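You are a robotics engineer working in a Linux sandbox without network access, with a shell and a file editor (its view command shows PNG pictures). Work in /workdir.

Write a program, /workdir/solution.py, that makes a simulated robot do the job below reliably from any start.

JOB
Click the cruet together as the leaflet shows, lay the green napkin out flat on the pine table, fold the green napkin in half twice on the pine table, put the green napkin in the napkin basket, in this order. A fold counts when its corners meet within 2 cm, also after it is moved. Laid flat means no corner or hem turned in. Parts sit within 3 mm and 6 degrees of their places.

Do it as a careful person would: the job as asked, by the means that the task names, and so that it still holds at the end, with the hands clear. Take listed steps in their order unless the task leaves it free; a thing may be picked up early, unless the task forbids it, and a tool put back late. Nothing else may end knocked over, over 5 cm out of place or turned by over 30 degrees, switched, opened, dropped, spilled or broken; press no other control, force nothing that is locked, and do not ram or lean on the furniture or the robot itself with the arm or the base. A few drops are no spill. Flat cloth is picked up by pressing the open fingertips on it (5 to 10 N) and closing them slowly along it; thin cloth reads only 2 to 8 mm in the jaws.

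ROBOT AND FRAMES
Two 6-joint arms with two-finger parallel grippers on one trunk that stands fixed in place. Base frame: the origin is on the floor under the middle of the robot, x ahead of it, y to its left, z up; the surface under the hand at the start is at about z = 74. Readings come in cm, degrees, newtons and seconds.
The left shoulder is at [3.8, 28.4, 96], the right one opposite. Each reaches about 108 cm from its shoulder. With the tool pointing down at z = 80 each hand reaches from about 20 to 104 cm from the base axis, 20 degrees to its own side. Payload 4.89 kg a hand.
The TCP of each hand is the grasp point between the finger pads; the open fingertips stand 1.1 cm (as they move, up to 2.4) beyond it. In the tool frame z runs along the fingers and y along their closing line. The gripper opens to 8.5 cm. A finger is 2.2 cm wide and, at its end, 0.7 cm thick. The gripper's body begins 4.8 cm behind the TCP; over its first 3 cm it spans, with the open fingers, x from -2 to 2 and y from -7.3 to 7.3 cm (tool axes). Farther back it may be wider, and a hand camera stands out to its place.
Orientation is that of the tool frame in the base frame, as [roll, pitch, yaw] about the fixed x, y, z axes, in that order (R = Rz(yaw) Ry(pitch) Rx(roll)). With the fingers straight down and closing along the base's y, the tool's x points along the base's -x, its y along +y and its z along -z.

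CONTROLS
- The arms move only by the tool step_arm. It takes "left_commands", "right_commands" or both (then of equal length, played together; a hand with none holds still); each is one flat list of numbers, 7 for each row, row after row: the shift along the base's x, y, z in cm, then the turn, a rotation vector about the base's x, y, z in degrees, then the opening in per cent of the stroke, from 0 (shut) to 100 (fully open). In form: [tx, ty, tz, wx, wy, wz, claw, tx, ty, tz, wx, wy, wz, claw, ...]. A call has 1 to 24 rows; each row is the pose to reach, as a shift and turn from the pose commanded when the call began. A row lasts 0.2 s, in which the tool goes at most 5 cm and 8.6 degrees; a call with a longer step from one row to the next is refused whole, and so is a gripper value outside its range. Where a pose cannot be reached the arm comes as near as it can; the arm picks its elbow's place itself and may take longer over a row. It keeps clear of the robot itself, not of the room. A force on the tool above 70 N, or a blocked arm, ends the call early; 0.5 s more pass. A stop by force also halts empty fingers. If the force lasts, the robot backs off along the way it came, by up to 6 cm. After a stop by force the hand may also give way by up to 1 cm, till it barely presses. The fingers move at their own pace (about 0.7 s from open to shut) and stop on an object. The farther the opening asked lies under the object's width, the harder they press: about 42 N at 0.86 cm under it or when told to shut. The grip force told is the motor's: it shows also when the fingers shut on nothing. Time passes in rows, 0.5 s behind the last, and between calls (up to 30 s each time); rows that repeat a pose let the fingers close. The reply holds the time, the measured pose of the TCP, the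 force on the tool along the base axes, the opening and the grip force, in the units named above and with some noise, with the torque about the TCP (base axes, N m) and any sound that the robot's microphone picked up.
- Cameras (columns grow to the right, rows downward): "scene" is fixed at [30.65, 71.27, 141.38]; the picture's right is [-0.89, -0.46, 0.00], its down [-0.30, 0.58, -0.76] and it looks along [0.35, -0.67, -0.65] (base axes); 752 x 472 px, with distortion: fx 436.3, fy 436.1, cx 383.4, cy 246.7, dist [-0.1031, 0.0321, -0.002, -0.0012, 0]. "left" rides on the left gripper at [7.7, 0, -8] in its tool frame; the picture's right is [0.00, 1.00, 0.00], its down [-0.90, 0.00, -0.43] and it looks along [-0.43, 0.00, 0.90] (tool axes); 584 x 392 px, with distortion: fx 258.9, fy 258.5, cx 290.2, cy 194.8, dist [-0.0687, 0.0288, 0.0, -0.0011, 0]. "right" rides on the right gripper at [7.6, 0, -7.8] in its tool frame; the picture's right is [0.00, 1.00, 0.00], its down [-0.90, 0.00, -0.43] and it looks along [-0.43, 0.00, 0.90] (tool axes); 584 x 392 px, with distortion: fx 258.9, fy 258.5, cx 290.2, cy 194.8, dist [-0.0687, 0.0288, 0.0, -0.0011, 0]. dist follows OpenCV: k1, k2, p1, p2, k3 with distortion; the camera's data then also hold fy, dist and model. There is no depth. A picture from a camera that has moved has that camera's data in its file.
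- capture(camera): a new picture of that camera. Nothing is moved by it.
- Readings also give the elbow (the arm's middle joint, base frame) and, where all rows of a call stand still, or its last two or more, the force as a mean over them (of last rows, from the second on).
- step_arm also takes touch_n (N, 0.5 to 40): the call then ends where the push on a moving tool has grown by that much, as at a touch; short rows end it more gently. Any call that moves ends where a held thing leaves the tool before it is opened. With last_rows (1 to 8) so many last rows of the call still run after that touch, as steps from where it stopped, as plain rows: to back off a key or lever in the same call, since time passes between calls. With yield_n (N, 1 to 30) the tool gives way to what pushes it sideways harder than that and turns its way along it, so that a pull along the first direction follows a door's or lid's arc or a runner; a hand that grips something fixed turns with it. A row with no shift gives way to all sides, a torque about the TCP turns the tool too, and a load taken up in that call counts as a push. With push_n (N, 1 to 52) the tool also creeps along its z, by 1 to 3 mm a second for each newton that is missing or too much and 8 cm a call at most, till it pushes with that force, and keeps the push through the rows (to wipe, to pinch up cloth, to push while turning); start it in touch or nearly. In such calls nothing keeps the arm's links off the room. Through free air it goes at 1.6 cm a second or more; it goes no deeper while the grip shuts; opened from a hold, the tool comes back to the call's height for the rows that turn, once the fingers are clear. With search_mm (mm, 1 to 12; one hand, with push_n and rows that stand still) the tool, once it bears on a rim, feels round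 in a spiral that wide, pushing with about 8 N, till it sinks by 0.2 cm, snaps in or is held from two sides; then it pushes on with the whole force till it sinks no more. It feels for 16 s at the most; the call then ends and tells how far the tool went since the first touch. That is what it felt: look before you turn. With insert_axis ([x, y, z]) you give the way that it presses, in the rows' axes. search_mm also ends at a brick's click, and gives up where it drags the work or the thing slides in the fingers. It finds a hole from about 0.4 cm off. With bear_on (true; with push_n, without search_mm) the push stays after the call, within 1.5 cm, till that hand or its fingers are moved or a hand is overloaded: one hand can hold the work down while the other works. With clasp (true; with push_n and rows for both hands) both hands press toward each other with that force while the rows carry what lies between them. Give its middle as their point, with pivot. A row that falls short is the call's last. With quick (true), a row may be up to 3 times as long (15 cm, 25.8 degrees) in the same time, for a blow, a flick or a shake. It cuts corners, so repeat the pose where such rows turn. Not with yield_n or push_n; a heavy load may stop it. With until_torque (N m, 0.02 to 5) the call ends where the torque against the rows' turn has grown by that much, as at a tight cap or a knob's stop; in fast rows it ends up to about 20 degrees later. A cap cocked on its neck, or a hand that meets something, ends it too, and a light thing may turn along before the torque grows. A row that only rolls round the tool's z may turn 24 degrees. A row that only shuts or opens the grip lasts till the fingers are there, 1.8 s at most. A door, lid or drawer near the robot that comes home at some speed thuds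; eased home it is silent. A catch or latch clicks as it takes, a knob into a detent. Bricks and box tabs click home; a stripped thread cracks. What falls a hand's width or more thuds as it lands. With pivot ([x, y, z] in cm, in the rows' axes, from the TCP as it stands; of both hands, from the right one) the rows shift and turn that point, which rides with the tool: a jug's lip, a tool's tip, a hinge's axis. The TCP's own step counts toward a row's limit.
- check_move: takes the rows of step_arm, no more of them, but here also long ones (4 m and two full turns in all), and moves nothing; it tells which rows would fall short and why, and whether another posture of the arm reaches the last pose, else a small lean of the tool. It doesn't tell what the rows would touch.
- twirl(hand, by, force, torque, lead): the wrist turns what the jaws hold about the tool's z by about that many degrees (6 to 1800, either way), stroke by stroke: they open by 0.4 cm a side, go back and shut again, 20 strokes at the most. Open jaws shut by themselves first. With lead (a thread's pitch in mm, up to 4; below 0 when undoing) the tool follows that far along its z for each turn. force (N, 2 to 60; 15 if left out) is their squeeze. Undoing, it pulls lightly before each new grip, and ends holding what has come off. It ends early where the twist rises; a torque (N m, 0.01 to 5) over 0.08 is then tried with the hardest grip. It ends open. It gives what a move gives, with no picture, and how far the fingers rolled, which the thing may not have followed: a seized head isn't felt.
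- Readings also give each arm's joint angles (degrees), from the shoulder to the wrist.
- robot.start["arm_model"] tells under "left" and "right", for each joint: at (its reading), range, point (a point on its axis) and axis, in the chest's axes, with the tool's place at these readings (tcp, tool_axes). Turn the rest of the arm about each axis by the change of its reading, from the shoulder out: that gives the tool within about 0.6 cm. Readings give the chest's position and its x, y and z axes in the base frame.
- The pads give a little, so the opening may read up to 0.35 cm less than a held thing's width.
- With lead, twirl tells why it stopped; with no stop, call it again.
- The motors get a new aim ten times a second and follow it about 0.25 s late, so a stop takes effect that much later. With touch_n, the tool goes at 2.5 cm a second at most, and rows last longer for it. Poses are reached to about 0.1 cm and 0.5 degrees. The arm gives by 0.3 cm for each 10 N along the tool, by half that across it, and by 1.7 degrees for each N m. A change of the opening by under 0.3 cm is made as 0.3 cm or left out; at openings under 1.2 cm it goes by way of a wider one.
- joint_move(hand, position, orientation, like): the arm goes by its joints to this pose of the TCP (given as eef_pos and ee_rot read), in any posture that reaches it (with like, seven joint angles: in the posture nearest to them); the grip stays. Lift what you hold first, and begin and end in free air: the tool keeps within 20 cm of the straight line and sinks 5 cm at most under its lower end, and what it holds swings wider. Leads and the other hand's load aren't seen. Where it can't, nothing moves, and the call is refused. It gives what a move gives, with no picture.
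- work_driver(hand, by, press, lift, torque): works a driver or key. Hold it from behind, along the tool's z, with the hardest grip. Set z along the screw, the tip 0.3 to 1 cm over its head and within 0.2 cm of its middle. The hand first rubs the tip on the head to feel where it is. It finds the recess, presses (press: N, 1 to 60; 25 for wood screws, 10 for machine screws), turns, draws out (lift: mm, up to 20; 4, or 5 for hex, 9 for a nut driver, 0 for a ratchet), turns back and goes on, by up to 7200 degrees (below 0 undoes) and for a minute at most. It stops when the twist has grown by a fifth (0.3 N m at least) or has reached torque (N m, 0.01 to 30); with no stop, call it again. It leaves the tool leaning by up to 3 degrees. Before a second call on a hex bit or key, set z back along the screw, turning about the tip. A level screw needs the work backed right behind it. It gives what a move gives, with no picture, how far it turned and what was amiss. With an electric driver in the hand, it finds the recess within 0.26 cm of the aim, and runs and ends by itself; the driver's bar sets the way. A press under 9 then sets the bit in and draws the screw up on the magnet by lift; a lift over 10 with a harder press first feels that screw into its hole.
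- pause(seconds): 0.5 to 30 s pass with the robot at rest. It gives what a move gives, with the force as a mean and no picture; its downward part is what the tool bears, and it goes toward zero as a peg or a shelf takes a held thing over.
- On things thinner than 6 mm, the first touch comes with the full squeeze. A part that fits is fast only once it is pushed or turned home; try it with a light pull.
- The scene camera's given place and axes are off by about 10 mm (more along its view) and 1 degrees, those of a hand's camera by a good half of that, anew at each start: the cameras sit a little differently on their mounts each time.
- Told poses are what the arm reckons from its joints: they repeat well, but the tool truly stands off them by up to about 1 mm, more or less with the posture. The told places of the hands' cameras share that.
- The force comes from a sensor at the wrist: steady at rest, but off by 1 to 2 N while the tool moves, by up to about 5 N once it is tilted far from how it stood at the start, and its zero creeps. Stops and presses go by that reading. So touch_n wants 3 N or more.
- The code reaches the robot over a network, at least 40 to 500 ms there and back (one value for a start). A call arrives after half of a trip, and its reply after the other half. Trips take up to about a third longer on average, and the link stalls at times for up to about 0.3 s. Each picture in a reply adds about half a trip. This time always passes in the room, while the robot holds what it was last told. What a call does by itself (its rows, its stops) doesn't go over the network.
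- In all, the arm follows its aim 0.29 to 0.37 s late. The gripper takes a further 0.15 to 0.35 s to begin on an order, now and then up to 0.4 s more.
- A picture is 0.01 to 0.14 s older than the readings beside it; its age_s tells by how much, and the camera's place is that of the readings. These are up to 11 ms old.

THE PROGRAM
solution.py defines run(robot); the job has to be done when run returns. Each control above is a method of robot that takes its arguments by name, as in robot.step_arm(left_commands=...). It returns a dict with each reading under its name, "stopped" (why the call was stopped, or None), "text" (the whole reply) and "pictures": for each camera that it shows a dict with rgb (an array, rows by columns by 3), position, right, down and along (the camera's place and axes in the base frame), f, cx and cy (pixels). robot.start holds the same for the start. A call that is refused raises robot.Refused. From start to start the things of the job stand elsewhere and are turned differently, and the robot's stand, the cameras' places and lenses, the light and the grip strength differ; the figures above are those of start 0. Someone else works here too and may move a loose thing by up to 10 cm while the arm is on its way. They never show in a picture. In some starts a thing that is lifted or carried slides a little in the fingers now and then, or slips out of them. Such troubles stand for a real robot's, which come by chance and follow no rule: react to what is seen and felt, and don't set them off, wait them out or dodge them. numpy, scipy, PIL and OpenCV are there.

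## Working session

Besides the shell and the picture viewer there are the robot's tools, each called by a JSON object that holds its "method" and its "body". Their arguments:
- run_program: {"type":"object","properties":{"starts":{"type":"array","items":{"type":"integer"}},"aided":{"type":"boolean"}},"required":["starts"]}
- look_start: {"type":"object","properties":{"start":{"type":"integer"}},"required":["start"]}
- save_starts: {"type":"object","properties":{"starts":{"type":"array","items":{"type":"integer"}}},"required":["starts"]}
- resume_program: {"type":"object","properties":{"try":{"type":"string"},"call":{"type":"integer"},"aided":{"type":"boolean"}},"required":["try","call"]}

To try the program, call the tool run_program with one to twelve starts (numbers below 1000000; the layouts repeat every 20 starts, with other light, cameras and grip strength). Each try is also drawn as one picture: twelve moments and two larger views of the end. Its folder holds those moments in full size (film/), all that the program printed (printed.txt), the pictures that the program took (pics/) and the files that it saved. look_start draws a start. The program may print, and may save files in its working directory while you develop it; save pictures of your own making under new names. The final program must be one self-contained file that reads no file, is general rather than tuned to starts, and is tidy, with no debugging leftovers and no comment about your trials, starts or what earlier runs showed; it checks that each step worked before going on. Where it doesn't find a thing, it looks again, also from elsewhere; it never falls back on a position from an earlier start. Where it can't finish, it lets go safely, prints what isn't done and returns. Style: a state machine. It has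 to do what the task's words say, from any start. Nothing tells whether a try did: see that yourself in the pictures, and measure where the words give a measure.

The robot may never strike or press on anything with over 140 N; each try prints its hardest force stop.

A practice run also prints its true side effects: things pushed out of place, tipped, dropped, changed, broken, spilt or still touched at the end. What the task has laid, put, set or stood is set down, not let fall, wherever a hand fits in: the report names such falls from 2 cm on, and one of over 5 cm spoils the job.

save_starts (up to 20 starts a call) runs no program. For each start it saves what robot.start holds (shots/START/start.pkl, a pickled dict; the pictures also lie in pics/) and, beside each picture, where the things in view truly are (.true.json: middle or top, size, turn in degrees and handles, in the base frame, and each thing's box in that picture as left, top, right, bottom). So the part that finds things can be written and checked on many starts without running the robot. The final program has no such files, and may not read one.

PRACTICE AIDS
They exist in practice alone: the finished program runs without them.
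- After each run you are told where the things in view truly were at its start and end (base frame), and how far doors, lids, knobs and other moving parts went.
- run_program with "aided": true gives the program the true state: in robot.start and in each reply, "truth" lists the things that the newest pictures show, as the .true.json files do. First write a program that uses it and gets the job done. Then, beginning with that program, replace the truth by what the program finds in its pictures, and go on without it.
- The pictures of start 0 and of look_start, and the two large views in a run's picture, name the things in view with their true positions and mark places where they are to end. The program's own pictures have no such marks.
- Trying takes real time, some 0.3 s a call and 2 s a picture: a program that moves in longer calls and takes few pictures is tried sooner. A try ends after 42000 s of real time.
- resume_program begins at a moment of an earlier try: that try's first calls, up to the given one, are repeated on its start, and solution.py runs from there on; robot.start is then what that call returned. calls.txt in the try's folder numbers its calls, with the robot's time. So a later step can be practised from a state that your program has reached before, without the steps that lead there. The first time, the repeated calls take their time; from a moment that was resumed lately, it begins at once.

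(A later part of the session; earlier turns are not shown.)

```bash
cd /workdir && cat src/70_napkin.py; cat src/90_main.py
```

```text
# ---------------------------------------------------------------- spreading and folding the napkin

AHEAD = np.array([1.0, 0.0])
LEFT = np.array([0.0, 1.0])


class Napkin:
    """Works on the napkin in the lane between the basket and the tray."""

    def __init__(self, rig, edge, basket, tray):
        self.rig, self.hands = rig, Hands(rig)
        self.edge, self.basket, self.tray = edge, basket, tray
        self.chance = np.random.default_rng(0)

    def lane(self, depth):
        """The middle of the lane, so far from the table's edge."""
        left = min(post[0][1] for post in self.basket.posts())
        right = max(post[0][1] for post in self.tray.posts())
        return np.array([self.edge + depth, max((left + right) / 2, left - 22)])

    def room(self, pose, opening):
        return clearance(pose.pos, yaw_of(pose.rot), opening, self.basket.posts() + self.tray.posts())

    def see(self, target=None, z=TABLE + 0.2):
        """Look at the napkin with both hands, from further places where a part of it is hidden."""
        rig, views = self.rig, []
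        target = self.lane(23) if target is None else target
        for shift, spread, distance in ((7, 12, 46), (-2, 20, 46), (12, 9, 48)):
            rig.travel({h: within_reach(h, camera_pose(at(target + [shift, spread * SIDE[h]], TABLE), distance, 0, 3))
                        ._replace(opening=WIDE) for h in HANDS})
            views += [rig.look(h) for h in HANDS]
            patch = green_patch(views, Sheet(target, 50, 0.4), self.edge)
            if len(patch):
                self.outline = Outline(views, patch.mean(0), self.edge, z)
                if self.outline.whole:
                    self.basket, self.tray = (find_box(views, box, self.edge, box.centre, 12) or box
                                              for box in (self.basket, self.tray))
                    report(self)  # DEV
                    return self.outline
        raise Trouble('the napkin is not to be found')

    def in_lane(self):
        points = self.outline.points
        return self.basket.gap(points).min() > -0.5 and self.tray.gap(points).min() > -0.5

    # -- laying flat

    def hem_grips(self):
        """Pinches at both ends of the longest stretch of hem in view, at true corners if there are any,
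        and whether the napkin is to be laid away from the robot (1) or toward it (-1)."""
        outline = self.outline
        count, step = len(outline.points), outline.STEP
        corner = outline.cornerness()
        ends = sorted({*np.flatnonzero(corner), *range(0, count, 6)})
        hem, bends = (np.cumsum(np.tile(values, 2)) for values in (outline.hemlike * step, corner))
        luck = self.chance.uniform(0, 2, count)
        choices = []
        for i, j in product(ends, ends):
            last = i + (j - i) % count
            chord, arc = norm(outline.points[i] - outline.points[j]), (last - i) * step
            if chord > 17 and arc < 36:
                score = 0.5 * (hem[last] - hem[i]) + 0.5 * chord - 1.5 * max(arc - SIZE, 0) + luck[i] + luck[j]
                score -= max(arc - 24, 0) * (1 - min(corner[i], corner[j]))
                score += 8 * (corner[i] + corner[j]) - 12 * (bends[last - 14] - bends[i + 14])
                choices += [(score + 1.5 * sense, sense, i, j) for sense in (1, -1)]
        for score, sense, i, j in sorted(choices, reverse=True)[:300]:
            # The cloth has to trail on the side of the pinches on which it lies, or its hem doubles back.
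            pinches = self.hem_pinches([outline.grip_at(j, -1), outline.grip_at(i, 1)][::sense])
            if pinches:
                log('GRIPS', score, corner[i], corner[j], [(p.point - self.lane(0)).round(1).tolist() + [round(p.yaw)] for p in pinches.values()])  # DEV
                return pinches, sense
        return None

    def hem_pinches(self, grips):
        """The pinches for the left and right hand's grips (place and way along the hem), or None if they don't fit."""
        line = grips[0][0] - grips[1][0]
        turn = wrap(bearing(line) - 90)
        twists = [wrap(bearing(-SIDE[h] * way) - bearing(line)) for h, (_, way) in zip(HANDS, grips)]
        if abs(turn) > 105 or norm(line) < 13.4 or max(np.abs(twists)) > 70:
            return None
        pinches = {h: Pinch(np.maximum(point, [self.edge + 1.4 + 2 * abs(way[0]), -np.inf]), turn + twist,
                            still=way * np.clip((norm(line) - 14.5) / 4, 0, 1))
                   for h, (point, way), twist in zip(HANDS, grips, twists)}
        poses = pinch_poses(pinches, TABLE).values()
        fits = all(self.room(pose, pose.opening) > 0.3 and -pose.rot[2, 2] > np.cos(np.radians(25)) for pose in poses)
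        return pinches if fits and hand_gap(*poses) > 0.3 else None

    def stations(self, *places):
        """Stations for the held line across the lane, given by their distance from the table's edge and their height."""
        return [(self.lane(depth), height, 90) for depth, height in places]

    def lay_out(self, pinches, sense):
        """Hang the napkin from its hem and draw it over the table's edge or along the table, which smooths it."""
        hands = self.hands
        log('LAY', 0, 'B' if sense > 0 else 'E', (3.3, 4.6), 1)  # DEV
        if not hands.take(pinches):
            return
        if sense > 0:
            hang, draw = ((-3, 33), (-3, 15)), ((22, 15), (29, 4), (35, 1))
        else:
            hang, draw = ((41, 33), (42, 30)), ((40, 25), (27, 11), (14, 3), (3.5, 1))
        rise = [(hands.centre, 4, hands.angle), ((hands.centre + self.lane(18)) / 2, 24, hands.angle), (self.lane(18), 33, 90)]
        if (hands.lead(rise, speed=18) and hands.stretch(SIZE - 3)
                and hands.lead(self.stations(*hang), speed=16, hold=2) and hands.lead(self.stations(*draw), speed=12)):
            report(self, 'held')  # DEV
            hands.unpinch()
        else:
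            self.trail()

    def trail(self):
        """Lay down in the lane whatever the hands still hold."""
        rig, hands = self.rig, self.hands
        held = hands.holding()
        log('TRAIL', held)  # DEV
        free = [h for h in hands.hands if h not in held]
        if free:
            rig.move({h: [Pose(rig.pos(h) + [0, 5 * SIDE[h], 5], None, 3.0)] for h in free})
            rig.park(*free)
        if held:
            hands.find_line()
            angle = 90 if hands.half else hands.angle
            hands.lead([(hands.centre, max(hands.height, 30), hands.angle), (self.lane(11), 32, angle)], speed=18)
            if hands.holding():
                hands.lead([(self.lane(12), 24, angle), (self.lane(30), 3, angle), (self.lane(35), 1, angle)], speed=14)
            hands.let_go(held, 3.0)

    def shake_out(self):
        """Lift the napkin by its top layer so that its folds fall open, and lay it in the lane."""
        outline = self.outline
        places = outline.sheet.xy[::6, ::6][outline.depth[::6, ::6] > min(3, 0.7 * outline.depth.max())]
        places = places[(np.abs(self.basket.gap(places)) > 5) & (np.abs(self.tray.gap(places)) > 3.5)
                        & (places[:, 0] > self.edge + 2)]
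        if not len(places):
            raise Trouble('the napkin lies where no hand can pinch it')
        point = places[self.chance.integers(len(places))]
        floor = TABLE + 0.5 * (self.basket.gap(point) < 0 or self.tray.gap(point) < 0)
        if self.hands.take({self.nearer_hand(point): Pinch(point, 0.0)}, 6, floor):
            self.trail()

    def nearer_hand(self, point):
        return 'left' if point[1] > 0 else 'right'

    def smooth(self, corner):
        """Hold the napkin down in its middle and stroke it from there out over one of its corners."""
        rig, hands, square = self.rig, self.hands, self.outline.fit(SIZE, SIZE)
        way = unit(square[corner] - square.mean(0))
        stroker, holder = HANDS if way[1] > 0 else HANDS[::-1]
        places = {stroker: square[corner] - 8 * way, holder: square.mean(0) - 3 * way}
        tips = {h: Pinch(place, 0.0, 0.0) for h, place in places.items()}
        end = reaching(stroker, at(square[corner] + way, TABLE + 0.45), 0.0, level=True)
        if self.room(end, 0.0) < 0.3 or hands.come_over(tips, TABLE):
            return
        rig.move({h: [pose] for h, pose in pinch_poses(tips, TABLE + 0.9).items()}, speed=5, hold=1)
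        rig.go(holder, hold=5, push_n=8)
        rig.shift(stroker, -0.45 * UP, speed=2.5, touch_n=8)
        rig.move({stroker: [end]}, speed=2.5, touch_n=10)
        hands.rise(HANDS)

    # -- folding

    def fold_once(self):
        """Lift the napkin by its middle line and lay the hanging halves down together, along the lane."""
        hands, corners = self.hands, self.outline.fit(SIZE, SIZE)
        middles = sorted((self.outline.nearest((corners[k] + corners[k - 1]) / 2) for k in range(4)), key=lambda p: -p[1])
        ends = middles[0], middles[-1]
        line = unit(ends[0] - ends[1])
        if not hands.take({h: Pinch(end - 1.5 * SIDE[h] * line, bearing(line) - 180, 5.0) for h, end in zip(HANDS, ends)}):
            return
        middle = self.lane(17.5) - 2 * LEFT
        if hands.lead([(hands.centre, 17, hands.angle), (middle + 12 * LEFT, 17, 180)], speed=12, hold=2) and report(self, 'hanging') and hands.lead(
                [(middle + 12 * LEFT, 14, 180), (middle - 5 * LEFT, 1.5, 180), (middle - 11 * LEFT, 1, 180)], speed=10):
            hands.let_go(HANDS, onward=-VAR['on1'] * LEFT)
        else:
            self.trail()

    def cross_pinches(self, middle, way, width, **options):
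        """Pinches that close along `way`, just inside both sides of a band of that width."""
        return {h: Pinch(middle + SIDE[h] * (width / 2 - 1.5) * across(way), bearing(way) - 90 * SIDE[h], **options) for h in HANDS}

    def fold_again(self):
        """Gather both layers across the middle of the strip, lift it there and draw it over the table's edge."""
        hands, strip = self.hands, self.outline.fit(SIZE, SIZE / 2)
        way = heading(wrap(bearing(strip[1] - strip[0]), 180))
        span, force, height, lean, onward = VAR['f2']
        if not hands.take(self.cross_pinches(strip.mean(0), way, self.outline.extent[1], span=span), force):
            return
        report(self, 'gathered')  # DEV
        if (hands.lead([(hands.centre, 15, hands.angle), *self.stations((-3.5, 15), (-3.5, 5))], speed=12, hold=2) and report(self, 'hanging')
                and hands.lead(self.stations((3, 3.5), (14, 2.5))) and hands.lead(self.stations((19, height)), -lean * AHEAD, speed=8)):
            report(self, 'laid')  # DEV
            hands.let_go(HANDS, 2.5, onward * AHEAD)
        else:
            self.trail()

    def stow(self):
        """Take the folded napkin at its crease and draw it over the rim into the basket."""
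        hands, square = self.hands, self.outline.fit(SIZE / 2, SIZE / 2)
        crease = max(((square[k] + square[k - 1]) / 2 for k in range(4)), key=lambda point: point[0])
        way = unit(crease - square.mean(0))
        outer, span, tilt, height, onward = VAR['stow']
        width = np.ptp(self.outline.points[np.abs((self.outline.points - square.mean(0)) @ way) < 4] @ across(way))
        if not hands.take(self.cross_pinches(self.outline.nearest(crease) + (outer - span / 2) * way, way, width,
                                             span=span, tilt=-tilt * way), 6, TABLE + 0.6):
            return
        report(self, 'gathered')  # DEV
        angle = 90 + wrap(self.basket.yaw, 90)
        way, centre = heading(angle - 90), self.basket.centre
        if not hands.lead([(hands.centre - 4 * way, 8, hands.angle), (hands.centre - 6 * way, 22, hands.angle), (centre - 6 * way, 22, angle)], speed=12, hold=2):
            return self.trail()
        report(self, 'hanging')  # DEV
        if hands.lead([(centre + depth * way, level, angle) for depth, level in ((-13, 22), (-13, 13), (-6, 7), (2, 5), (6, height))], speed=8):
            report(self, 'laid')  # DEV
            hands.let_go(HANDS, 2.0, onward * way)
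        else:
            self.trail()


def report(n, tag=None):  # DEV
    if tag and TRUTH: n.rig.note(n.rig.robot.capture(camera='scene')); log('   pic', n.rig.robot._n, 'scene')  # DEV
    if tag in VAR.get('shots', ()): [n.rig.look(h) for h in HANDS]  # DEV
    t = TRUTH.get('green napkin')  # DEV
    if t:  # DEV
        c = np.array(t['own_corners']); d = sorted(round(norm(p - q), 1) for p, q in combinations(c, 2))  # DEV
        log('NAP', tag or 'seen', (c - at(n.lane(0), TABLE)).round(1), 'top', round(t.get('top_z', 0) - 74, 1), 'open', t.get('lies_open'), 'd', d, 'lane', n.lane(0))  # DEV
    return True  # DEV
VAR = dict(n=0, rel=1, drag='A', geo=(3.2, 4.5), on1=0, f2=(5, 7, 1.1, 0, 0), stow=(1, 5, 8, 1.8, 0))  # DEV


# ---------------------------------------------------------------- the job

class Job:
    """The state machine: each state does one step, checks it and returns the next state."""

    def __init__(self, robot):
        self.rig = Rig(robot)
        self.done = 0
        self.tries = Counter()

    def attempt(self, what, limit):
        self.tries[what] += 1
        if self.tries[what] > limit:
            raise Trouble(f'{what} failed {limit} times')

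    def survey(self):
        self.attempt('finding the things', 4)
        rig, turn = self.rig, self.tries['finding the things'] - 1
        ahead, spread = ((60, 26), (68, 20), (54, 36), (72, 34))[turn]
        rig.travel({h: within_reach(h, camera_pose([ahead, spread * SIDE[h] - 12, TABLE], 46, 0, 25.5 - 5 * turn))
                    ._replace(opening=WIDE) for h in HANDS})
        self.views = {}
        for hand in HANDS:
            rig.wood[hand] = np.zeros(3)
            view = rig.look(hand)
            rig.wood[hand] = wood_tone(view)
            view.tone -= np.float32(rig.wood[hand])
            self.views[hand] = [view]
        views, sheet = [views[0] for views in self.views.values()], Sheet((65, -10), 60, 0.4)
        edge = find_table_edge(views)
        self.patch = [] if edge is None else green_patch(views, sheet, edge + 1)
        return self.calibrate if len(self.patch) * sheet.step ** 2 > 40 else self.survey

    def calibrate(self):
        rig, target = self.rig, at(self.patch.mean(0), TABLE + 1)
        for hand, other in (HANDS, HANDS[::-1]):
            if rig.mount[hand].any():
                self.views[hand][0].remount(rig.mount[hand])
                continue
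            rig.park(other)
            for yaw, pitch, distance, aside in ((0, 25, 30, 16), (60, 25, 28, -10), (60, -5, 28, 0),
                                                (0, 25, 28, -16), (-60, 25, 28, 10), (-60, -5, 28, 0)):
                self.views[hand].append(rig.view(hand, target + aside * down(yaw)[:, 1], distance, yaw, pitch))
            mount = find_mount(self.views[hand])
            if mount is None:
                return self.survey
            rig.mount[hand] = mount
        __import__('pickle').dump((rig.mount, rig.wood), open('cal.pkl', 'wb'))  # DEV
        return self.find_things

    def find_things(self):
        views = [views[0] for views in self.views.values()]
        self.edge = find_table_edge(views)
        if self.edge is None:
            return self.survey
        middle = (self.edge + 25, -10)
        self.basket, tray = (find_box(views, box, self.edge, middle, 55) for box in (BASKET, TRAY))
        stand = find_disc(views, self.edge, middle, 55)
        if self.basket is None or tray is None or stand is None:
            return self.survey
        self.rig.park('left')
        self.cruet = Cruet(self.rig, self.edge, tray, stand)
        self.cruet.see_parts()
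        return self.make_room

    def make_room(self):
        """The stand is set up beside the tray, so that the napkin can be spread without touching it."""
        if self.cruet.stand_is_aside():
            if SKIP: return self.begin_napkin  # DEV
            return self.fetch_part
        self.attempt('moving the stand', 6)
        self.cruet.carry_stand(self.patch)
        return self.make_room

    def fetch_part(self):
        cruet = self.cruet
        self.part = part = PARTS[len(cruet.seated)]
        self.attempt(f'seating the {part.name}', 6)
        if part not in cruet.places:
            cruet.see_parts(wide=self.tries[f'seating the {part.name}'] > 2)
        if part in cruet.places and cruet.pick(part):
            return self.seat_part
        cruet.places.pop(part, None)
        return self.fetch_part

    def seat_part(self):
        cruet, part = self.cruet, self.part
        if not cruet.bring(part):
            cruet.let_go(part)
            return self.fetch_part
        self.snapped, place = cruet.seat(part)
        if part.snaps and not self.snapped:
            self.snapped = cruet.press(part, place)
        return self.check_part

    def check_part(self):
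        cruet, part = self.cruet, self.part
        if not cruet.sits(part):
            return self.fetch_part
        if part.snaps and not self.snapped:
            self.attempt(f'pressing the {part.name} home', 2)
            self.snapped = cruet.press(part, cruet.sockets[part.socket])
            return self.check_part
        cruet.seated.append(part)
        if len(cruet.seated) < len(PARTS):
            return self.fetch_part
        return self.begin_napkin

    def begin_napkin(self):
        self.done = 1
        self.napkin = Napkin(self.rig, self.edge, self.basket, self.cruet.tray)
        self.areas, self.smoothed = [], 0
        self.napkin.see()
        return self.check_flat

    def check_flat(self):
        self.done, napkin = 1, self.napkin
        flaws = napkin.outline.flaws() if napkin.in_lane() else None
        if flaws is not None and SKIP and (len(self.areas) >= 5 or self.rig.reply['time'] > SKIP - 170): flaws = []  # DEV
        if flaws is None or (flaws and self.smoothed > 2):
            return self.lay_out
        if not flaws:
            self.done = 2
            return self.fold_once
        self.smoothed += 1
        napkin.smooth(flaws[self.smoothed % len(flaws)])
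        napkin.see()
        return self.check_flat

    def lay_out(self):
        self.attempt('laying the napkin flat', 20)
        napkin = self.napkin
        self.areas.append(napkin.outline.area / SIZE ** 2)
        stuck = len(self.areas) > 3 and max(self.areas[-3:]) < min(0.65, max(self.areas[:-3]) + 0.03)
        grips = napkin.hem_grips() if napkin.in_lane() and not stuck else None
        if grips is None:
            return self.shake_out
        napkin.lay_out(*grips)
        self.smoothed = 0
        napkin.see()
        return self.check_flat

    def shake_out(self):
        self.attempt('shaking the napkin out', 8)
        self.done, self.areas = 1, []
        self.napkin.shake_out()
        self.napkin.see()
        return self.check_flat

    def fold_once(self):
        self.attempt('folding the napkin', 6)
        self.napkin.fold_once()
        if not self.napkin.see().is_folded(SIZE, SIZE / 2):
            return self.check_flat
        self.done = 3
        return self.fold_again

    def fold_again(self):
        self.attempt('folding the napkin again', 8)
        self.napkin.fold_again()
        outline = self.napkin.see(z=TABLE + 0.5)
        if outline.is_folded(SIZE / 2, SIZE / 2) or (SKIP and outline.area < 330):
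            self.done = 4
            return self.stow
        return self.fold_again if outline.is_folded(SIZE, SIZE / 2) else self.shake_out

    def stow(self):
        self.attempt('putting the napkin in the basket', 6)
        napkin = self.napkin
        napkin.stow()
        outline = napkin.see(napkin.basket.centre + [4, -4], TABLE + 1.0)
        if SKIP: outline.is_folded(SIZE / 2, SIZE / 2); return None  # DEV
        if not outline.is_folded(SIZE / 2, SIZE / 2):
            return self.shake_out
        if napkin.basket.gap(outline.points).max() > 0:
            return self.stow if napkin.in_lane() else self.shake_out
        self.done = 5
        return None


STEPS = ('click the cruet together', 'lay the napkin flat', 'fold it once', 'fold it again', 'put it in the basket')


SKIP = 0  # DEV
def run(robot):
    job = Job(robot)
    state = job.survey
    try:
        while state:
            log('STATE', state.__name__)  # DEV
            if SKIP and job.rig.reply['time'] > SKIP: break  # DEV
            state = state()
    except (Trouble, robot.Refused) as trouble:
        print('Stopped:', trouble)
    job.rig.park(*HANDS)
    left = STEPS[job.done:]
    print('Not done: ' + '; '.join(left) if left else 'All done.')
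```

```bash
cd /workdir && cat src/00_head.py src/10_rig.py
```

```text
"""Click the cruet together, lay the napkin flat, fold it twice and put it in the basket.

Lengths are in cm, angles in degrees and forces in N, all in the robot's base frame.
"""
from collections import Counter, namedtuple
from itertools import combinations, permutations, product

import cv2
import numpy as np
from scipy import ndimage
from scipy.optimize import least_squares
from scipy.spatial import cKDTree
from scipy.spatial.transform import Rotation

LOG = open('log.txt', 'w')  # DEV
def log(*a): print(*[np.round(x, 2).tolist() if isinstance(x, (np.ndarray, float)) else x for x in a], file=LOG, flush=True)  # DEV
TRUTH = {}  # DEV

TABLE = 74.0
HANDS = ('left', 'right')
SIDE = {'left': 1, 'right': -1}
WIDE = 8.5
UP = np.array([0.0, 0.0, 1.0])


class Trouble(Exception):
    """A step cannot be finished."""


def unit(v):
    v = np.asarray(v, float)
    return v / max(np.linalg.norm(v), 1e-9)


def norm(v):
    return float(np.linalg.norm(v))


def heading(degrees):
    return np.array([np.cos(np.radians(degrees)), np.sin(np.radians(degrees))])


def bearing(v):
    return float(np.degrees(np.arctan2(v[1], v[0])))


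def across(v):
    """The plane vector v, turned a quarter to the left."""
    return np.array([-v[1], v[0]])


def at(xy, z):
    return np.array([xy[0], xy[1], z], float)


def wrap(degrees, period=360):
    return (degrees + period / 2) % period - period / 2


# ---------------------------------------------------------------- arms

Pose = namedtuple('Pose', 'pos rot opening', defaults=(None, None, None))


def down(yaw=0.0, pitch=0.0, lean=(0.0, 0.0)):
    """Fingers down. At yaw 0 they close along y with the camera toward the robot. A positive
    pitch swings them toward the camera's side; lean swings them toward the base's x and y."""
    turn = Rotation.from_rotvec([lean[1], -lean[0], 0], degrees=True)
    return (turn * Rotation.from_euler('yz', [pitch, yaw], degrees=True)).as_matrix() @ np.diag([-1.0, 1, -1])


def yaw_of(rot):
    return wrap(bearing(rot[:2, 1]) - 90)


def yaw_closing(direction, near=0.0):
    """The yaw nearest to `near` at which the fingers close along the direction."""
    return near + wrap(bearing(direction) - 90 - near, 180)


def tip(opening):
    """How far the fingertips stand beyond the TCP; they swing on an arc as they close."""
    return float(np.sqrt(5.715 ** 2 - (opening / 2 - 0.6) ** 2) - 3.3)


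def reach_margin(hand, pos, rot):
    """How much the arm has to spare before it is stretched out."""
    wrist = pos - 24.2 * rot[:, 2] - [6.0, 42.0 * SIDE[hand], 96.0]
    radial = np.sqrt(max(wrist[0] ** 2 + wrist[1] ** 2 - 12.7 ** 2, 1.0))
    outward = heading(bearing(wrist) + SIDE[hand] * np.degrees(np.arctan2(12.7, radial)))
    link = unit([-rot[2, 2], rot[:2, 2] @ outward])
    return 81.6 - norm(np.array([radial, wrist[2]]) - 10.0 * link)


def within_reach(hand, pose):
    """The pose, drawn toward the shoulder as far as the arm needs."""
    pos = np.array(pose.pos, float)
    while reach_margin(hand, pos, pose.rot) < 1.5:
        pos += unit([6.0, 42.0 * SIDE[hand], 96.0] - pos) * [1, 1, 0]
    return pose._replace(pos=pos)


def clearance(pos, yaw, opening, posts):
    """The least gap between a hand that points down and upright posts, given as (place, radius, top)."""
    half = opening / 2
    blocks = ((-1.1, 1.1, half + 0.8, -tip(opening)), (-1.4, 1.4, half + 2.2, 0.3),
              (-2.0, 2.0, max(half + 3.2, 6.3), 3.8), (-4.5, 4.5, 4.5, 6.5), (2.0, 10.5, 3.5, 5.0))
    if not posts:
        return np.inf
    places, radius, top = (np.array(column, float) for column in zip(*posts))
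    x, y = ((places - pos[:2]) @ down(yaw)[:2, :2]).T
    return min(np.maximum(np.hypot(np.clip(x, back, front) - x, np.maximum(np.abs(y) - side, 0)) - radius,
                          pos[2] + low - top).min() for back, front, side, low in blocks)


def hand_gap(left, right):
    """The least gap between the two hands at these poses; each hand is taken as a cluster of balls."""
    clusters = []
    for pos, rot, opening in (left, right):
        half = opening / 2
        jaw = np.array([(0, half + 0.4, 1.0, 1.2), (0, half + 1.2, -1.5, 1.5),
                        (0, max(4.4, half + 1.2), -4.5, 2.0), (0, max(4.4, half + 1.2), -7.5, 2.0)])
        body = [(0, 0, -9, 4.2), (0, 0, -14, 4.4), (0, 0, -19, 4.5), (0, 0, -24, 5.5), (8.3, 0, -9.3, 2.8), (5, 0, -11, 2)]
        balls = np.vstack([jaw, jaw * [1, -1, 1, 1], body])
        clusters.append((pos + balls[:, :3] @ rot.T, balls[:, 3]))
    (a, radii_a), (b, radii_b) = clusters
    return float((np.linalg.norm(a[:, None] - b, axis=-1) - radii_a[:, None] - radii_b).min())


class Rig:
    """Both arms, moved along absolute poses."""

    ROW = 0.2
    TRAVEL = TABLE + 18
    GIVE = 0.02

    def __init__(self, robot):
        self.robot = robot
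        self.reply = robot.start
        if 'left_eef_pos' not in self.reply: self.reply = robot.pause(seconds=0.5)  # DEV
        self.aim = {h: Pose(*self.measured(h), 0.0 if self.grip(h) > 5 else self.width(h)) for h in HANDS}
        self.unsure = set()
        self.heard = ''
        self.mount = {h: np.zeros(6) for h in HANDS}
        self.wood = {h: np.zeros(3) for h in HANDS}
        self.note(robot.start)  # DEV

    def note(self, o):  # DEV
        t = o.get('truth') or []  # DEV
        TRUTH.update({x['name']: x for x in (t['things'] if isinstance(t, dict) else t)})  # DEV

    def measured(self, hand):
        rot = Rotation.from_euler('xyz', self.reply[hand + '_ee_rot'], degrees=True).as_matrix()
        return np.array(self.reply[hand + '_eef_pos']), rot

    def pos(self, hand):
        return self.measured(hand)[0]

    def force(self, hand):
        return np.array(self.reply[hand + '_ft_force'])

    def width(self, hand):
        return self.reply[hand + '_gripper_width']

    def grip(self, hand):
        return self.reply[hand + '_grasp_force']

    def move(self, paths, speed=20.0, hold=0, jaw_speed=None, **options):
        """Lead the hands together through their lists of poses; a field left out stays as it is.
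        Returns None, or why the move ended early."""
        rows = self._rows(paths, speed, jaw_speed)
        rows = rows or [{h: self.aim[h] for h in paths}]
        rows += [rows[-1]] * hold
        self.heard = ''
        gaps = [hand_gap(*(row.get(h, self.aim[h]) for h in HANDS)) for row in [self.aim] + rows]
        if min(gaps) < min(0, gaps[0] - 0.1):
            log('TOO CLOSE', min(gaps), [p.pos for p in rows[-1].values()])  # DEV
            return 'the hands would meet'
        for first in range(0, len(rows), 24):
            reason = self._play(rows[first:first + 24], options)
            if reason:
                return reason
        return None

    def go(self, hand, pos=None, rot=None, opening=None, **options):
        return self.move({hand: [Pose(pos, rot, opening)]}, **options)

    def shift(self, hands, step, opening=None, **options):
        hands = [hands] if isinstance(hands, str) else hands
        return self.move({h: [Pose(self.aim[h].pos + step, None, opening)] for h in hands}, **options)

    def go_exactly(self, hand, pos, rot=None, opening=None, speed=15.0):
        """Move through free air and take out what error is left."""
        reason = self.go(hand, pos, rot, opening, speed=speed, hold=2)
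        if not reason and norm(self.pos(hand) - pos) > 0.025:
            self.aim[hand] = self.aim[hand]._replace(pos=self.pos(hand))
            reason = self.go(hand, pos, hold=1)
        return reason

    def travel(self, goals, above=TRAVEL, **options):
        """Bring hands to their poses by way of a safe height, turning the wrist through its middle."""
        paths = {}
        for hand, goal in goals.items():
            now = self.aim[hand]
            rot = now.rot if goal.rot is None else goal.rot
            far = norm((goal.pos - now.pos)[:2]) > 2 or Rotation.from_matrix(rot @ now.rot.T).magnitude() > 0.1
            first, last = (at(pos, max(pos[2], above * far)) for pos in (now.pos, goal.pos))
            half = Rotation.from_matrix([now.rot, rot]).mean().as_matrix()
            if abs(yaw_of(rot) - yaw_of(now.rot)) > 150:
                half = down((yaw_of(rot) + yaw_of(now.rot)) / 2)
            way = Pose(first, now.rot), Pose((first + last) / 2, half, goal.opening), Pose(last, rot)
            paths[hand] = [within_reach(hand, pose) if far else pose for pose in way] + [Pose(goal.pos)]
        return self.move(paths, speed=24.0, **{'hold': 1, **options})

    def park(self, *hands):
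        goals = {h: Pose(np.array([48.0, 52.0 * SIDE[h], 106.0]), down(), WIDE) for h in hands}
        goals = {h: goal for h, goal in goals.items() if norm(goal.pos - self.aim[h].pos) > 1}
        if goals:
            self.travel(goals, hold=0)

    def view(self, hand, target, distance, yaw=0.0, pitch=25.5):
        """A picture of the target with the hand open and empty."""
        pose = within_reach(hand, camera_pose(target, distance, yaw, pitch))
        self.travel({hand: pose._replace(opening=WIDE)})
        return self.look(hand)

    def look(self, camera):
        reply = self.robot.capture(camera=camera)
        self.note(reply)  # DEV
        log('   pic', self.robot._n, camera)  # DEV
        return View(reply['pictures'][camera], self.mount[camera], self.wood[camera], self.width(camera),
                    holding=self.grip(camera) > 3)

    def _rows(self, paths, speed, jaw_speed):
        rows, last = [], {h: self.aim[h] for h in paths}
        for poses in zip(*paths.values()):
            goal = {h: Pose(*(old if new is None else new for old, new in zip(last[h], pose)))
                    for h, pose in zip(paths, poses)}
            step = {h: np.asarray(goal[h].pos, float) - last[h].pos for h in paths}
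            turn = {h: Rotation.from_matrix(goal[h].rot @ last[h].rot.T).as_rotvec(degrees=True) for h in paths}
            jaws = {h: goal[h].opening - last[h].opening for h in paths}
            count = max(max(norm(step[h]) / (speed * self.ROW), norm(turn[h]) / 8.0,
                            abs(jaws[h]) / (jaw_speed * self.ROW) if jaw_speed else 0.0) for h in paths)
            count = int(np.ceil(max(count, max(abs(change) for change in jaws.values()) > 0) - 1e-6))
            for share in np.arange(1, count + 1) / count:
                rows.append({h: Pose(last[h].pos + share * step[h],
                                     Rotation.from_rotvec(share * turn[h], degrees=True).as_matrix() @ last[h].rot,
                                     last[h].opening + jaws[h] * (share if jaw_speed else 1.0)) for h in paths})
            last = goal
        return rows

    def _play(self, rows, options):
        commands = {}
        for hand in rows[0]:
            flat, base = [], self.aim[hand]
            for pos, rot, opening in (row[hand] for row in rows):
                turn = Rotation.from_matrix(rot @ base.rot.T).as_rotvec(degrees=True)
                flat += [*(pos - base.pos), *turn, np.clip(100 * opening / WIDE, 0, 100)]
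            commands[hand + '_commands'] = [float(x) for x in flat]
        self.reply = self.robot.step_arm(**commands, **options)
        reason = self.reply['stopped']
        self.heard += ' '.join(line for line in self.reply['text'].split('\n') if line.startswith('heard'))
        for hand, goal in rows[-1].items():
            pos, rot = self.measured(hand)
            force = self.force(hand)
            loaded = norm(force) > 3
            yielded = pos - self.GIVE * force * loaded
            turned = np.degrees(Rotation.from_matrix(rot @ goal.rot.T).magnitude()) > 3
            short = norm(yielded - goal.pos) > 1.2 or turned
            if self.reply['stopped'] or short or 'push_n' in options:
                goal = Pose(yielded, rot if turned else goal.rot, goal.opening)
                self.unsure.add(hand)
                if short and not reason and 'push_n' not in options:
                    reason = 'fell short'
            elif hand in self.unsure and not loaded:
                goal = goal._replace(pos=pos)
                self.unsure.discard(hand)
            self.aim[hand] = goal
        o = self.reply; extra = [l[:160] for l in o['text'].split('\n') if not l.startswith(('left', 'right', 'chest', 'time', 'stopped', 'stops so'))]  # DEV
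        log(f"#{self.robot._n} t={o['time']}", *[f"{h[0]} {o[h+'_eef_pos']} F{o[h+'_ft_force']} w{o[h+'_gripper_width']} g{o[h+'_grasp_force']}" for h in rows[0]], ' '.join(options), (reason or '')[:75], extra or '')  # DEV
        return reason
```

```bash
cd /workdir && cat src/50_cloth_vision.py; cat src/x19.py src/xl.py src/x18.py; cat tools/build.py; ls runs/024_start3 runs/024_start3/pics; cat runs/024_start3/calls.txt | cut -c1-150 | head -70
```

```text
# ---------------------------------------------------------------- seeing the napkin

SIZE = 30.0


def greenness(tone):
    return tone[..., 1] - 0.15 - np.maximum(tone[..., 0], tone[..., 2] - 0.48)


def disc(radius):
    return cv2.getStructuringElement(cv2.MORPH_ELLIPSE, (2 * int(round(radius)) + 1,) * 2)


def morph(mask, operation, radius):
    return cv2.morphologyEx(mask.astype(np.uint8), operation, disc(radius)) > 0


def largest(mask):
    labels, count = ndimage.label(mask)
    return labels == 1 + np.argmax(np.bincount(labels.ravel())[1:]) if count else mask > 0


def green_patch(views, sheet, edge):
    """The places on the table that the napkin roughly covers."""
    green = blur(greenness(mean_tone(views, sheet.points(TABLE + 0.5))), 0.8) > 0.08
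    return sheet.xy[largest(morph(green & in_reach(sheet.xy, edge, 48), cv2.MORPH_CLOSE, 1.5 / sheet.step))]


def local_mean(image, weights, sigma, spare=1e-9):
    small = lambda layer: cv2.resize(np.float32(layer), None, fx=0.25, fy=0.25, interpolation=cv2.INTER_AREA)
    mean = blur(small(image * weights), sigma / 4) / (blur(small(weights), sigma / 4) + spare)
    return cv2.resize(mean, image.shape[::-1])


class Outline:
    """The napkin's outline on a level, as points at even steps, anticlockwise."""

    STEP = 0.25

    def __init__(self, views, centre, edge, z=TABLE + 0.2):
        self.views = views
        self.sheet = sheet = Sheet(centre, 30, 0.125)
        cells = 1 / sheet.step
        samples = [view.sample(sheet.points(z)) for view in views]
        green = sum(seen & (blur(greenness(tone), 1.2) > 0.08) for tone, seen in samples)
        green = largest(morph((green > 0) & in_reach(sheet.xy, edge, 48), cv2.MORPH_CLOSE, 1.5 * cells))
        near = ndimage.binary_fill_holes(morph(green, cv2.MORPH_DILATE, 1.3 * cells)) & (sheet.xy[..., 0] > edge)
        core = morph(near, cv2.MORPH_ERODE, 2.3 * cells)
        cloth, known, weave = near.copy(), ~near, 0j * near
        for tone, seen in samples:
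            if not (seen & core).any():
                continue
            cool = blur(tone[..., 1:].mean(-1) - tone[..., 0], 1.0)
            cool -= local_mean(cool, seen & ~near & (np.abs(cool) < 0.16) & (tone[..., 1] > -1.2), 4 * cells, 0.01)
            cloth &= ~seen | (cool > 0.38 * local_mean(cool, seen & core, 2 * cells))
            known |= seen
            bend = blur(tone[..., 0], 0.5 * cells)
            for _ in range(2):
                bend = np.gradient(bend, axis=0) + 1j * np.gradient(bend, axis=1)
            weave += morph(seen, cv2.MORPH_ERODE, cells) * bend ** 2 / (np.abs(bend) + 1e-6)
        cloth = morph(morph(cloth & known, cv2.MORPH_OPEN, 0.15 * cells), cv2.MORPH_CLOSE, 0.9 * cells)
        self.mask = ndimage.binary_fill_holes(largest(cloth))
        self.area = self.mask.sum() * sheet.step ** 2
        self.whole = self.area > 40 and not (morph(self.mask, cv2.MORPH_DILATE, 2) & ~known).any()
        if self.area > 40:
            self._trace(weave * morph(self.mask, cv2.MORPH_ERODE, 0.8 * cells))

    def _trace(self, weave):
        sheet = self.sheet
        self.depth = ndimage.distance_transform_edt(self.mask) * sheet.step
        rim = cv2.findContours(self.mask.astype(np.uint8), cv2.RETR_EXTERNAL, cv2.CHAIN_APPROX_NONE)[0][0]
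        rim = ndimage.gaussian_filter1d(sheet.place(rim[:, 0, ::-1]) @ [1, 1j], 1.5, mode='wrap')
        way = np.r_[0, np.cumsum(np.abs(np.roll(rim, -1) - rim))]
        rim = np.interp(np.arange(0, way[-1], self.STEP), way, np.r_[rim, rim[0]])
        self.points = np.column_stack([rim.real, rim.imag])

        def ahead(length):
            return np.roll(rim, -int(length / self.STEP))

        self.turn = np.angle((ahead(2.5) - ahead(0.5)) / (ahead(-0.5) - ahead(-2.5)), deg=True)
        tangent = np.exp(1j * np.angle(ahead(1.25) - ahead(-1.25)))
        inside = rim + 1.5j * tangent
        parts = [sheet.read(blur(part, 1.1 / sheet.step), np.column_stack([inside.real, inside.imag]))
                 for part in (weave.real, weave.imag, np.abs(weave))]
        self.hemlike = np.clip(((parts[0] + 1j * parts[1]) / tangent ** 4).real / (0.7 * parts[2] + 1e-6), -1, 1)

    def fit(self, length, width):
        """The corners of a rectangle of that size laid on the outline, anticlockwise from a long side."""
        rim = self.points @ [1, 1j]
        chords = np.roll(rim, -16) - rim
        axis = np.exp(0.25j * np.angle((chords ** 4).sum()))
        if np.ptp((rim / axis).real) < np.ptp((rim / axis).imag):
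            axis *= 1j
        local, along = rim / axis, chords / axis
        sides = [np.median((local / out).real[(along / out).imag > 0.7 * np.abs(along)]) for out in (1, 1j, -1, -1j)]
        middle = (sides[0] - sides[2] + 1j * (sides[1] - sides[3])) / 2
        self.extent = np.array([sides[0] + sides[2], sides[1] + sides[3]])
        corners = axis * (middle + np.array([-1 - 1j, 1 - 1j, 1 + 1j, -1 + 1j]).view(float).reshape(4, 2) @ [length / 2, 0.5j * width])
        return np.column_stack([corners.real, corners.imag])

    def corners(self, length, width):
        """The points that stand out farthest toward that rectangle's corners."""
        ideal = self.fit(length, width)
        outward = [unit(ideal[k] - ideal[k - 1]) + unit(ideal[k] - ideal[k - 3]) for k in range(4)]
        return self.points[np.argmax(self.points @ np.transpose(outward), axis=0)]

    def nearest(self, point):
        return self.points[np.argmin(np.linalg.norm(self.points - point, axis=1))]

    def cornerness(self):
        """At the outline's sharp bends, how much they look like the napkin's own corners; elsewhere 0."""
        legs = ndimage.uniform_filter1d(self.hemlike, 10, mode='wrap')
        woven = np.minimum(np.roll(legs, 10), np.roll(legs, -10)).clip(0, 1)
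        turn = ndimage.gaussian_filter1d(self.turn, 2, mode='wrap')
        peaks = turn == ndimage.maximum_filter1d(turn, 17, mode='wrap')
        return peaks * ((turn - 35) / 40).clip(0, 1) * (0.3 + 0.7 * woven)

    def grip_at(self, index, sense):
        """Where to pinch next to a point of the outline, and the way from there along the hem."""
        start, first, last = (self.points[(index + sense * steps) % len(self.points)] for steps in (0, 4, 24))
        way = unit(last - first)
        inward = sense * across(way)
        for along, inside in sorted(product((3.3, 3.9, 4.5, 5.1), (1.2, 1.7, 2.2, 2.8)), key=sum):
            point = start + along * way + ((first - start) @ inward + inside) * inward
            if self.sheet.read(self.depth, np.array([point - 2.3 * way, point + 2.3 * way])).min() > 0.6:
                break
        return point, way

    def agreement(self, point, radius, z):
        """How alike two pictures show the cloth round a point, if it lies at that height."""
        sheet = Sheet(point, radius, 0.1)
        (first, seen), (second, also_seen) = (view.sample(sheet.points(z)) for view in self.views[-2:])
        patch = seen & also_seen & (np.linalg.norm(sheet.xy - point, axis=-1) < radius)
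        return np.corrcoef(blur(first[..., 0], 2)[patch], blur(second[..., 0], 2)[patch])[0, 1] if patch.sum() > 100 else 1.0

    def flaws(self):
        """For a napkin that is nearly flat, its corners that are blunt, drawn in or curled up; otherwise None."""
        points = self.corners(SIZE, SIZE)
        sides = np.linalg.norm(points - np.roll(points, 1, axis=0), axis=1)
        off = np.linalg.norm(points - self.fit(*self.extent.clip(SIZE - 1.2, SIZE)), axis=1)
        log('FLAT?', round(self.area / 900, 3), self.extent, 'sides', sides, 'off', off)  # DEV
        if self.area < 0.89 * SIZE ** 2 or self.extent.min() < SIZE - 2.2 or sides.min() < SIZE - 5:
            return None
        middle = points.mean(0)
        level = max(TABLE + np.arange(-0.3, 0.8, 0.1), key=lambda z: self.agreement(middle, 6, z))
        lying = np.array([self.agreement(point + 1.3 * unit(middle - point), 1.3, level + 0.05) for point in points])
        log('LYING', lying, level)  # DEV
        short = np.minimum(sides, np.roll(sides, -1)) < SIZE - 2.4
        return list(np.flatnonzero((lying < 0.85) | (off > np.where(short, 0.8, 1.2))))

    def is_folded(self, length, width):
        """Whether it fills a rectangle of about that size and stands out nowhere."""
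        ideal = self.fit(length, width)
        along = unit(ideal[1] - ideal[0])
        bounds = np.ptp(self.points @ np.array([along, across(along)]).T, axis=0)
        filled = self.area / bounds.prod()
        log('FOLDED?', self.extent, bounds, filled)  # DEV
        return filled > 0.8 and (bounds < [length + 1.6, width + 1.6]).all() and (bounds > [length - 4, width - 4]).all()
SKIP=900
def run(robot):
    import traceback
    job=Job(robot); r=job.rig
    r.mount={'left':np.array([-0.2445,-0.2058,-0.003,0.0193,0.0121,-0.1297]),'right':np.array([0.3969,-0.0023,0.0179,0.041,0.545,-0.418])}
    r.wood={'left':np.array([5.485,5.3375,5.024]),'right':np.array([5.561,5.493,5.170])}
    __import__('pickle').dump((r.mount,r.wood),open('cal.pkl','wb'))
    n=job.napkin=Napkin(r,36.5,BASKET._replace(centre=np.array([51.8,32.65]),yaw=0.),TRAY._replace(centre=np.array([53,-34.85]),yaw=7.))
    VAR.update(shots=('gathered','hanging','laid'),on1=2,f2=(5,7,1.2,0,0),stow=(1,4.5,6,1.8,1.5))
    try:
        n.see(); log(n.outline.flaws()); log('STATE fold_once'); n.fold_once(); n.see().is_folded(30,15)
        log('STATE fold_again'); n.fold_again(); n.see(z=TABLE+.5).is_folded(15,15)
        log('STATE stow'); n.stow(); n.see(n.basket.centre+[4,-4],TABLE+1).is_folded(15,15)
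    except Exception: log(traceback.format_exc()); print('ERR')
LAY={(87.5, -20.5, -4): 0, (87.5, -35.5, 134): 1, (82.5, -30.5, -163): 2, (77.5, -20.5, 118): 3, (72.5, -30.5, 33): 4, (77.5, -20.5, 92): 5, (82.5, -25.5, -32): 6, (72.5, -30.5, 107): 7, (92.5, -35.5, -114): 8, (77.5, -35.5, -48): 9, (72.5, -35.5, 63): 10, (72.5, -30.5, -113): 11, (82.5, -25.5, 72): 12, (82.5, -25.5, 90): 13, (77.5, -20.5, -20): 14, (77.5, -25.5, -65): 15, (92.5, -30.5, 60): 16, (82.5, -20.5, -87): 17, (82.5, -15.5, 7): 18, (92.5, -25.5, 46): 19}
def layout(): return LAY[(*TRUTH['pine table']['top'][:2],round(_yaw0))]
_begin=Job.begin_napkin; _cal=Job.calibrate
def calibrate(self):
    global _yaw0; _yaw0=TRUTH['cruet stand']['yaw']; return _cal(self)
def begin_napkin(self):
    VAR.update(variant(layout())); log('VAR',VAR); return _begin(self)
Job.begin_napkin=begin_napkin; Job.calibrate=calibrate
_run=run
def run(robot):
    try: _run(robot)
    except Exception as e:
        import traceback; log(traceback.format_exc()); print('ERR',repr(e)[:200])
SKIP=520
KS=[0,3,4,5,7,8,9,14,15,16,18,19]
F2=[(7,8,1.5,1.1,0,0),(7,8,0,2,25,3),(6,8,1,1.1,0,0),(5,8,0,1.1,0,0),(7.5,8,1.8,1.1,0,3),(5,8,0,1.3,25,0),(-4.5,7,0,1.1,0,0),(6,8,0,2,0,4),(7,8,1.5,1.3,25,0),(4.6,7,0,1.1,0,0),(6.5,8,1.3,1.1,0,0),(5.5,9,0,1.5,0,3)]
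def variant(L):
    k=KS.index(L)
    return dict(k=k,n=-1,on1=(0,2)[k%2],f2=F2[k],stow=((1,5,8,1.8,0),(1,5,0,1.8,1.5),(1,4,8,1.8,1.5),(1.2,6,7,2.5,1.5))[(k+k//4)%4])
_hem=Napkin.hem_grips
def hem_grips(self):
    VAR['n']+=1; k,n=VAR['k'],VAR['n']
    VAR.update(geo=(3.2,4.5) if n<1 else ((3.2,4.5),(2.7,4.0),(4.4,4.5))[(k//3+n)%3],rel=k%3,drag='AB'[(k+n//2)%2])
    return _hem(self)
Napkin.hem_grips=hem_grips
import sys,glob,re
# build.py [final | experiment files...]
mods=sorted(glob.glob('/workdir/src/[0-9][0-9]_*.py'))
s=''.join(open(m).read() for m in mods)
if sys.argv[1:]==['final']:
    s=''.join(l for l in s.splitlines(True) if not l.rstrip().endswith('# DEV'))
    s=re.sub(r'\n{4,}','\n\n\n',s); s=re.sub(r'\n\n\n(    def |TABLE)',r'\n\n\1',s).rstrip()+'\n'
else:
    for x in sys.argv[1:]: s+='\n'+open('/workdir/src/'+x+'.py').read()
open('/workdir/solution.py','w').write(s)
compile(s,'solution.py','exec'); print(len(s.splitlines()),'lines')
runs/024_start3:
cal.pkl
calls.txt
film
film.png
log.txt
pics
printed.txt
solution.py

runs/024_start3/pics:
197_left.json
197_left.png
198_right.json
198_right.png
208_scene.json
208_scene.png
209_left.json
209_left.png
210_right.json
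210_right.png
215_left.json
215_left.png
216_right.json
216_right.png
225_scene.json
225_scene.png
226_left.json
226_left.png
227_right.json
227_right.png
229_scene.json
229_scene.png
230_left.json
230_left.png
231_right.json
231_right.png
234_scene.json
234_scene.png
235_left.json
235_left.png
236_right.json
236_right.png
240_left.json
240_left.png
241_right.json
241_right.png
267_left.json
267_left.png
269_right.json
269_right.png
1 1.8 s step_arm
2 2.0 s capture
3 2.3 s capture
4 4.7 s step_arm
5 6.9 s step_arm
6 7.1 s capture
7 9.9 s step_arm
8 10.1 s capture
9 12.2 s step_arm
10 12.4 s capture
11 15.7 s step_arm
12 15.9 s capture
13 18.7 s step_arm
14 18.9 s capture
15 21.0 s step_arm
16 21.2 s capture
17 26.7 s step_arm
18 30.9 s step_arm
19 31.1 s capture
20 33.8 s step_arm
21 34.0 s capture
22 36.1 s step_arm
23 36.3 s capture
24 39.7 s step_arm
25 39.9 s capture
26 42.6 s step_arm
27 42.9 s capture
28 45.0 s step_arm
29 45.2 s capture
30 51.8 s step_arm
31 55.4 s step_arm
32 55.6 s capture
33 58.3 s step_arm
34 58.5 s capture
35 62.1 s step_arm
36 62.3 s capture
37 67.8 s step_arm
38 68.0 s capture
39 70.7 s step_arm
40 70.9 s capture
41 74.6 s step_arm
42 74.8 s capture
43 76.6 s step_arm
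44 77.9 s step_arm
45 79.5 s step_arm
46 81.8 s step_arm
47 83.0 s step_arm
48 85.8 s step_arm
49 86.0 s capture
50 88.8 s step_arm
51 88.9 s capture
52 92.2 s step_arm
53 92.4 s capture
54 95.1 s step_arm
55 95.3 s capture
56 99.0 s step_arm
57 99.3 s capture
58 101.0 s step_arm
59 102.2 s step_arm
60 103.9 s step_arm
61 105.7 s step_arm
62 106.7 s step_arm
63 112.4 s step_arm
64 115.0 s step_arm
65 116.4 s step_arm
66 118.1 s step_arm
67 119.3 s step_arm
68 122.2 s step_arm
69 122.4 s capture
70 125.1 s step_arm
```

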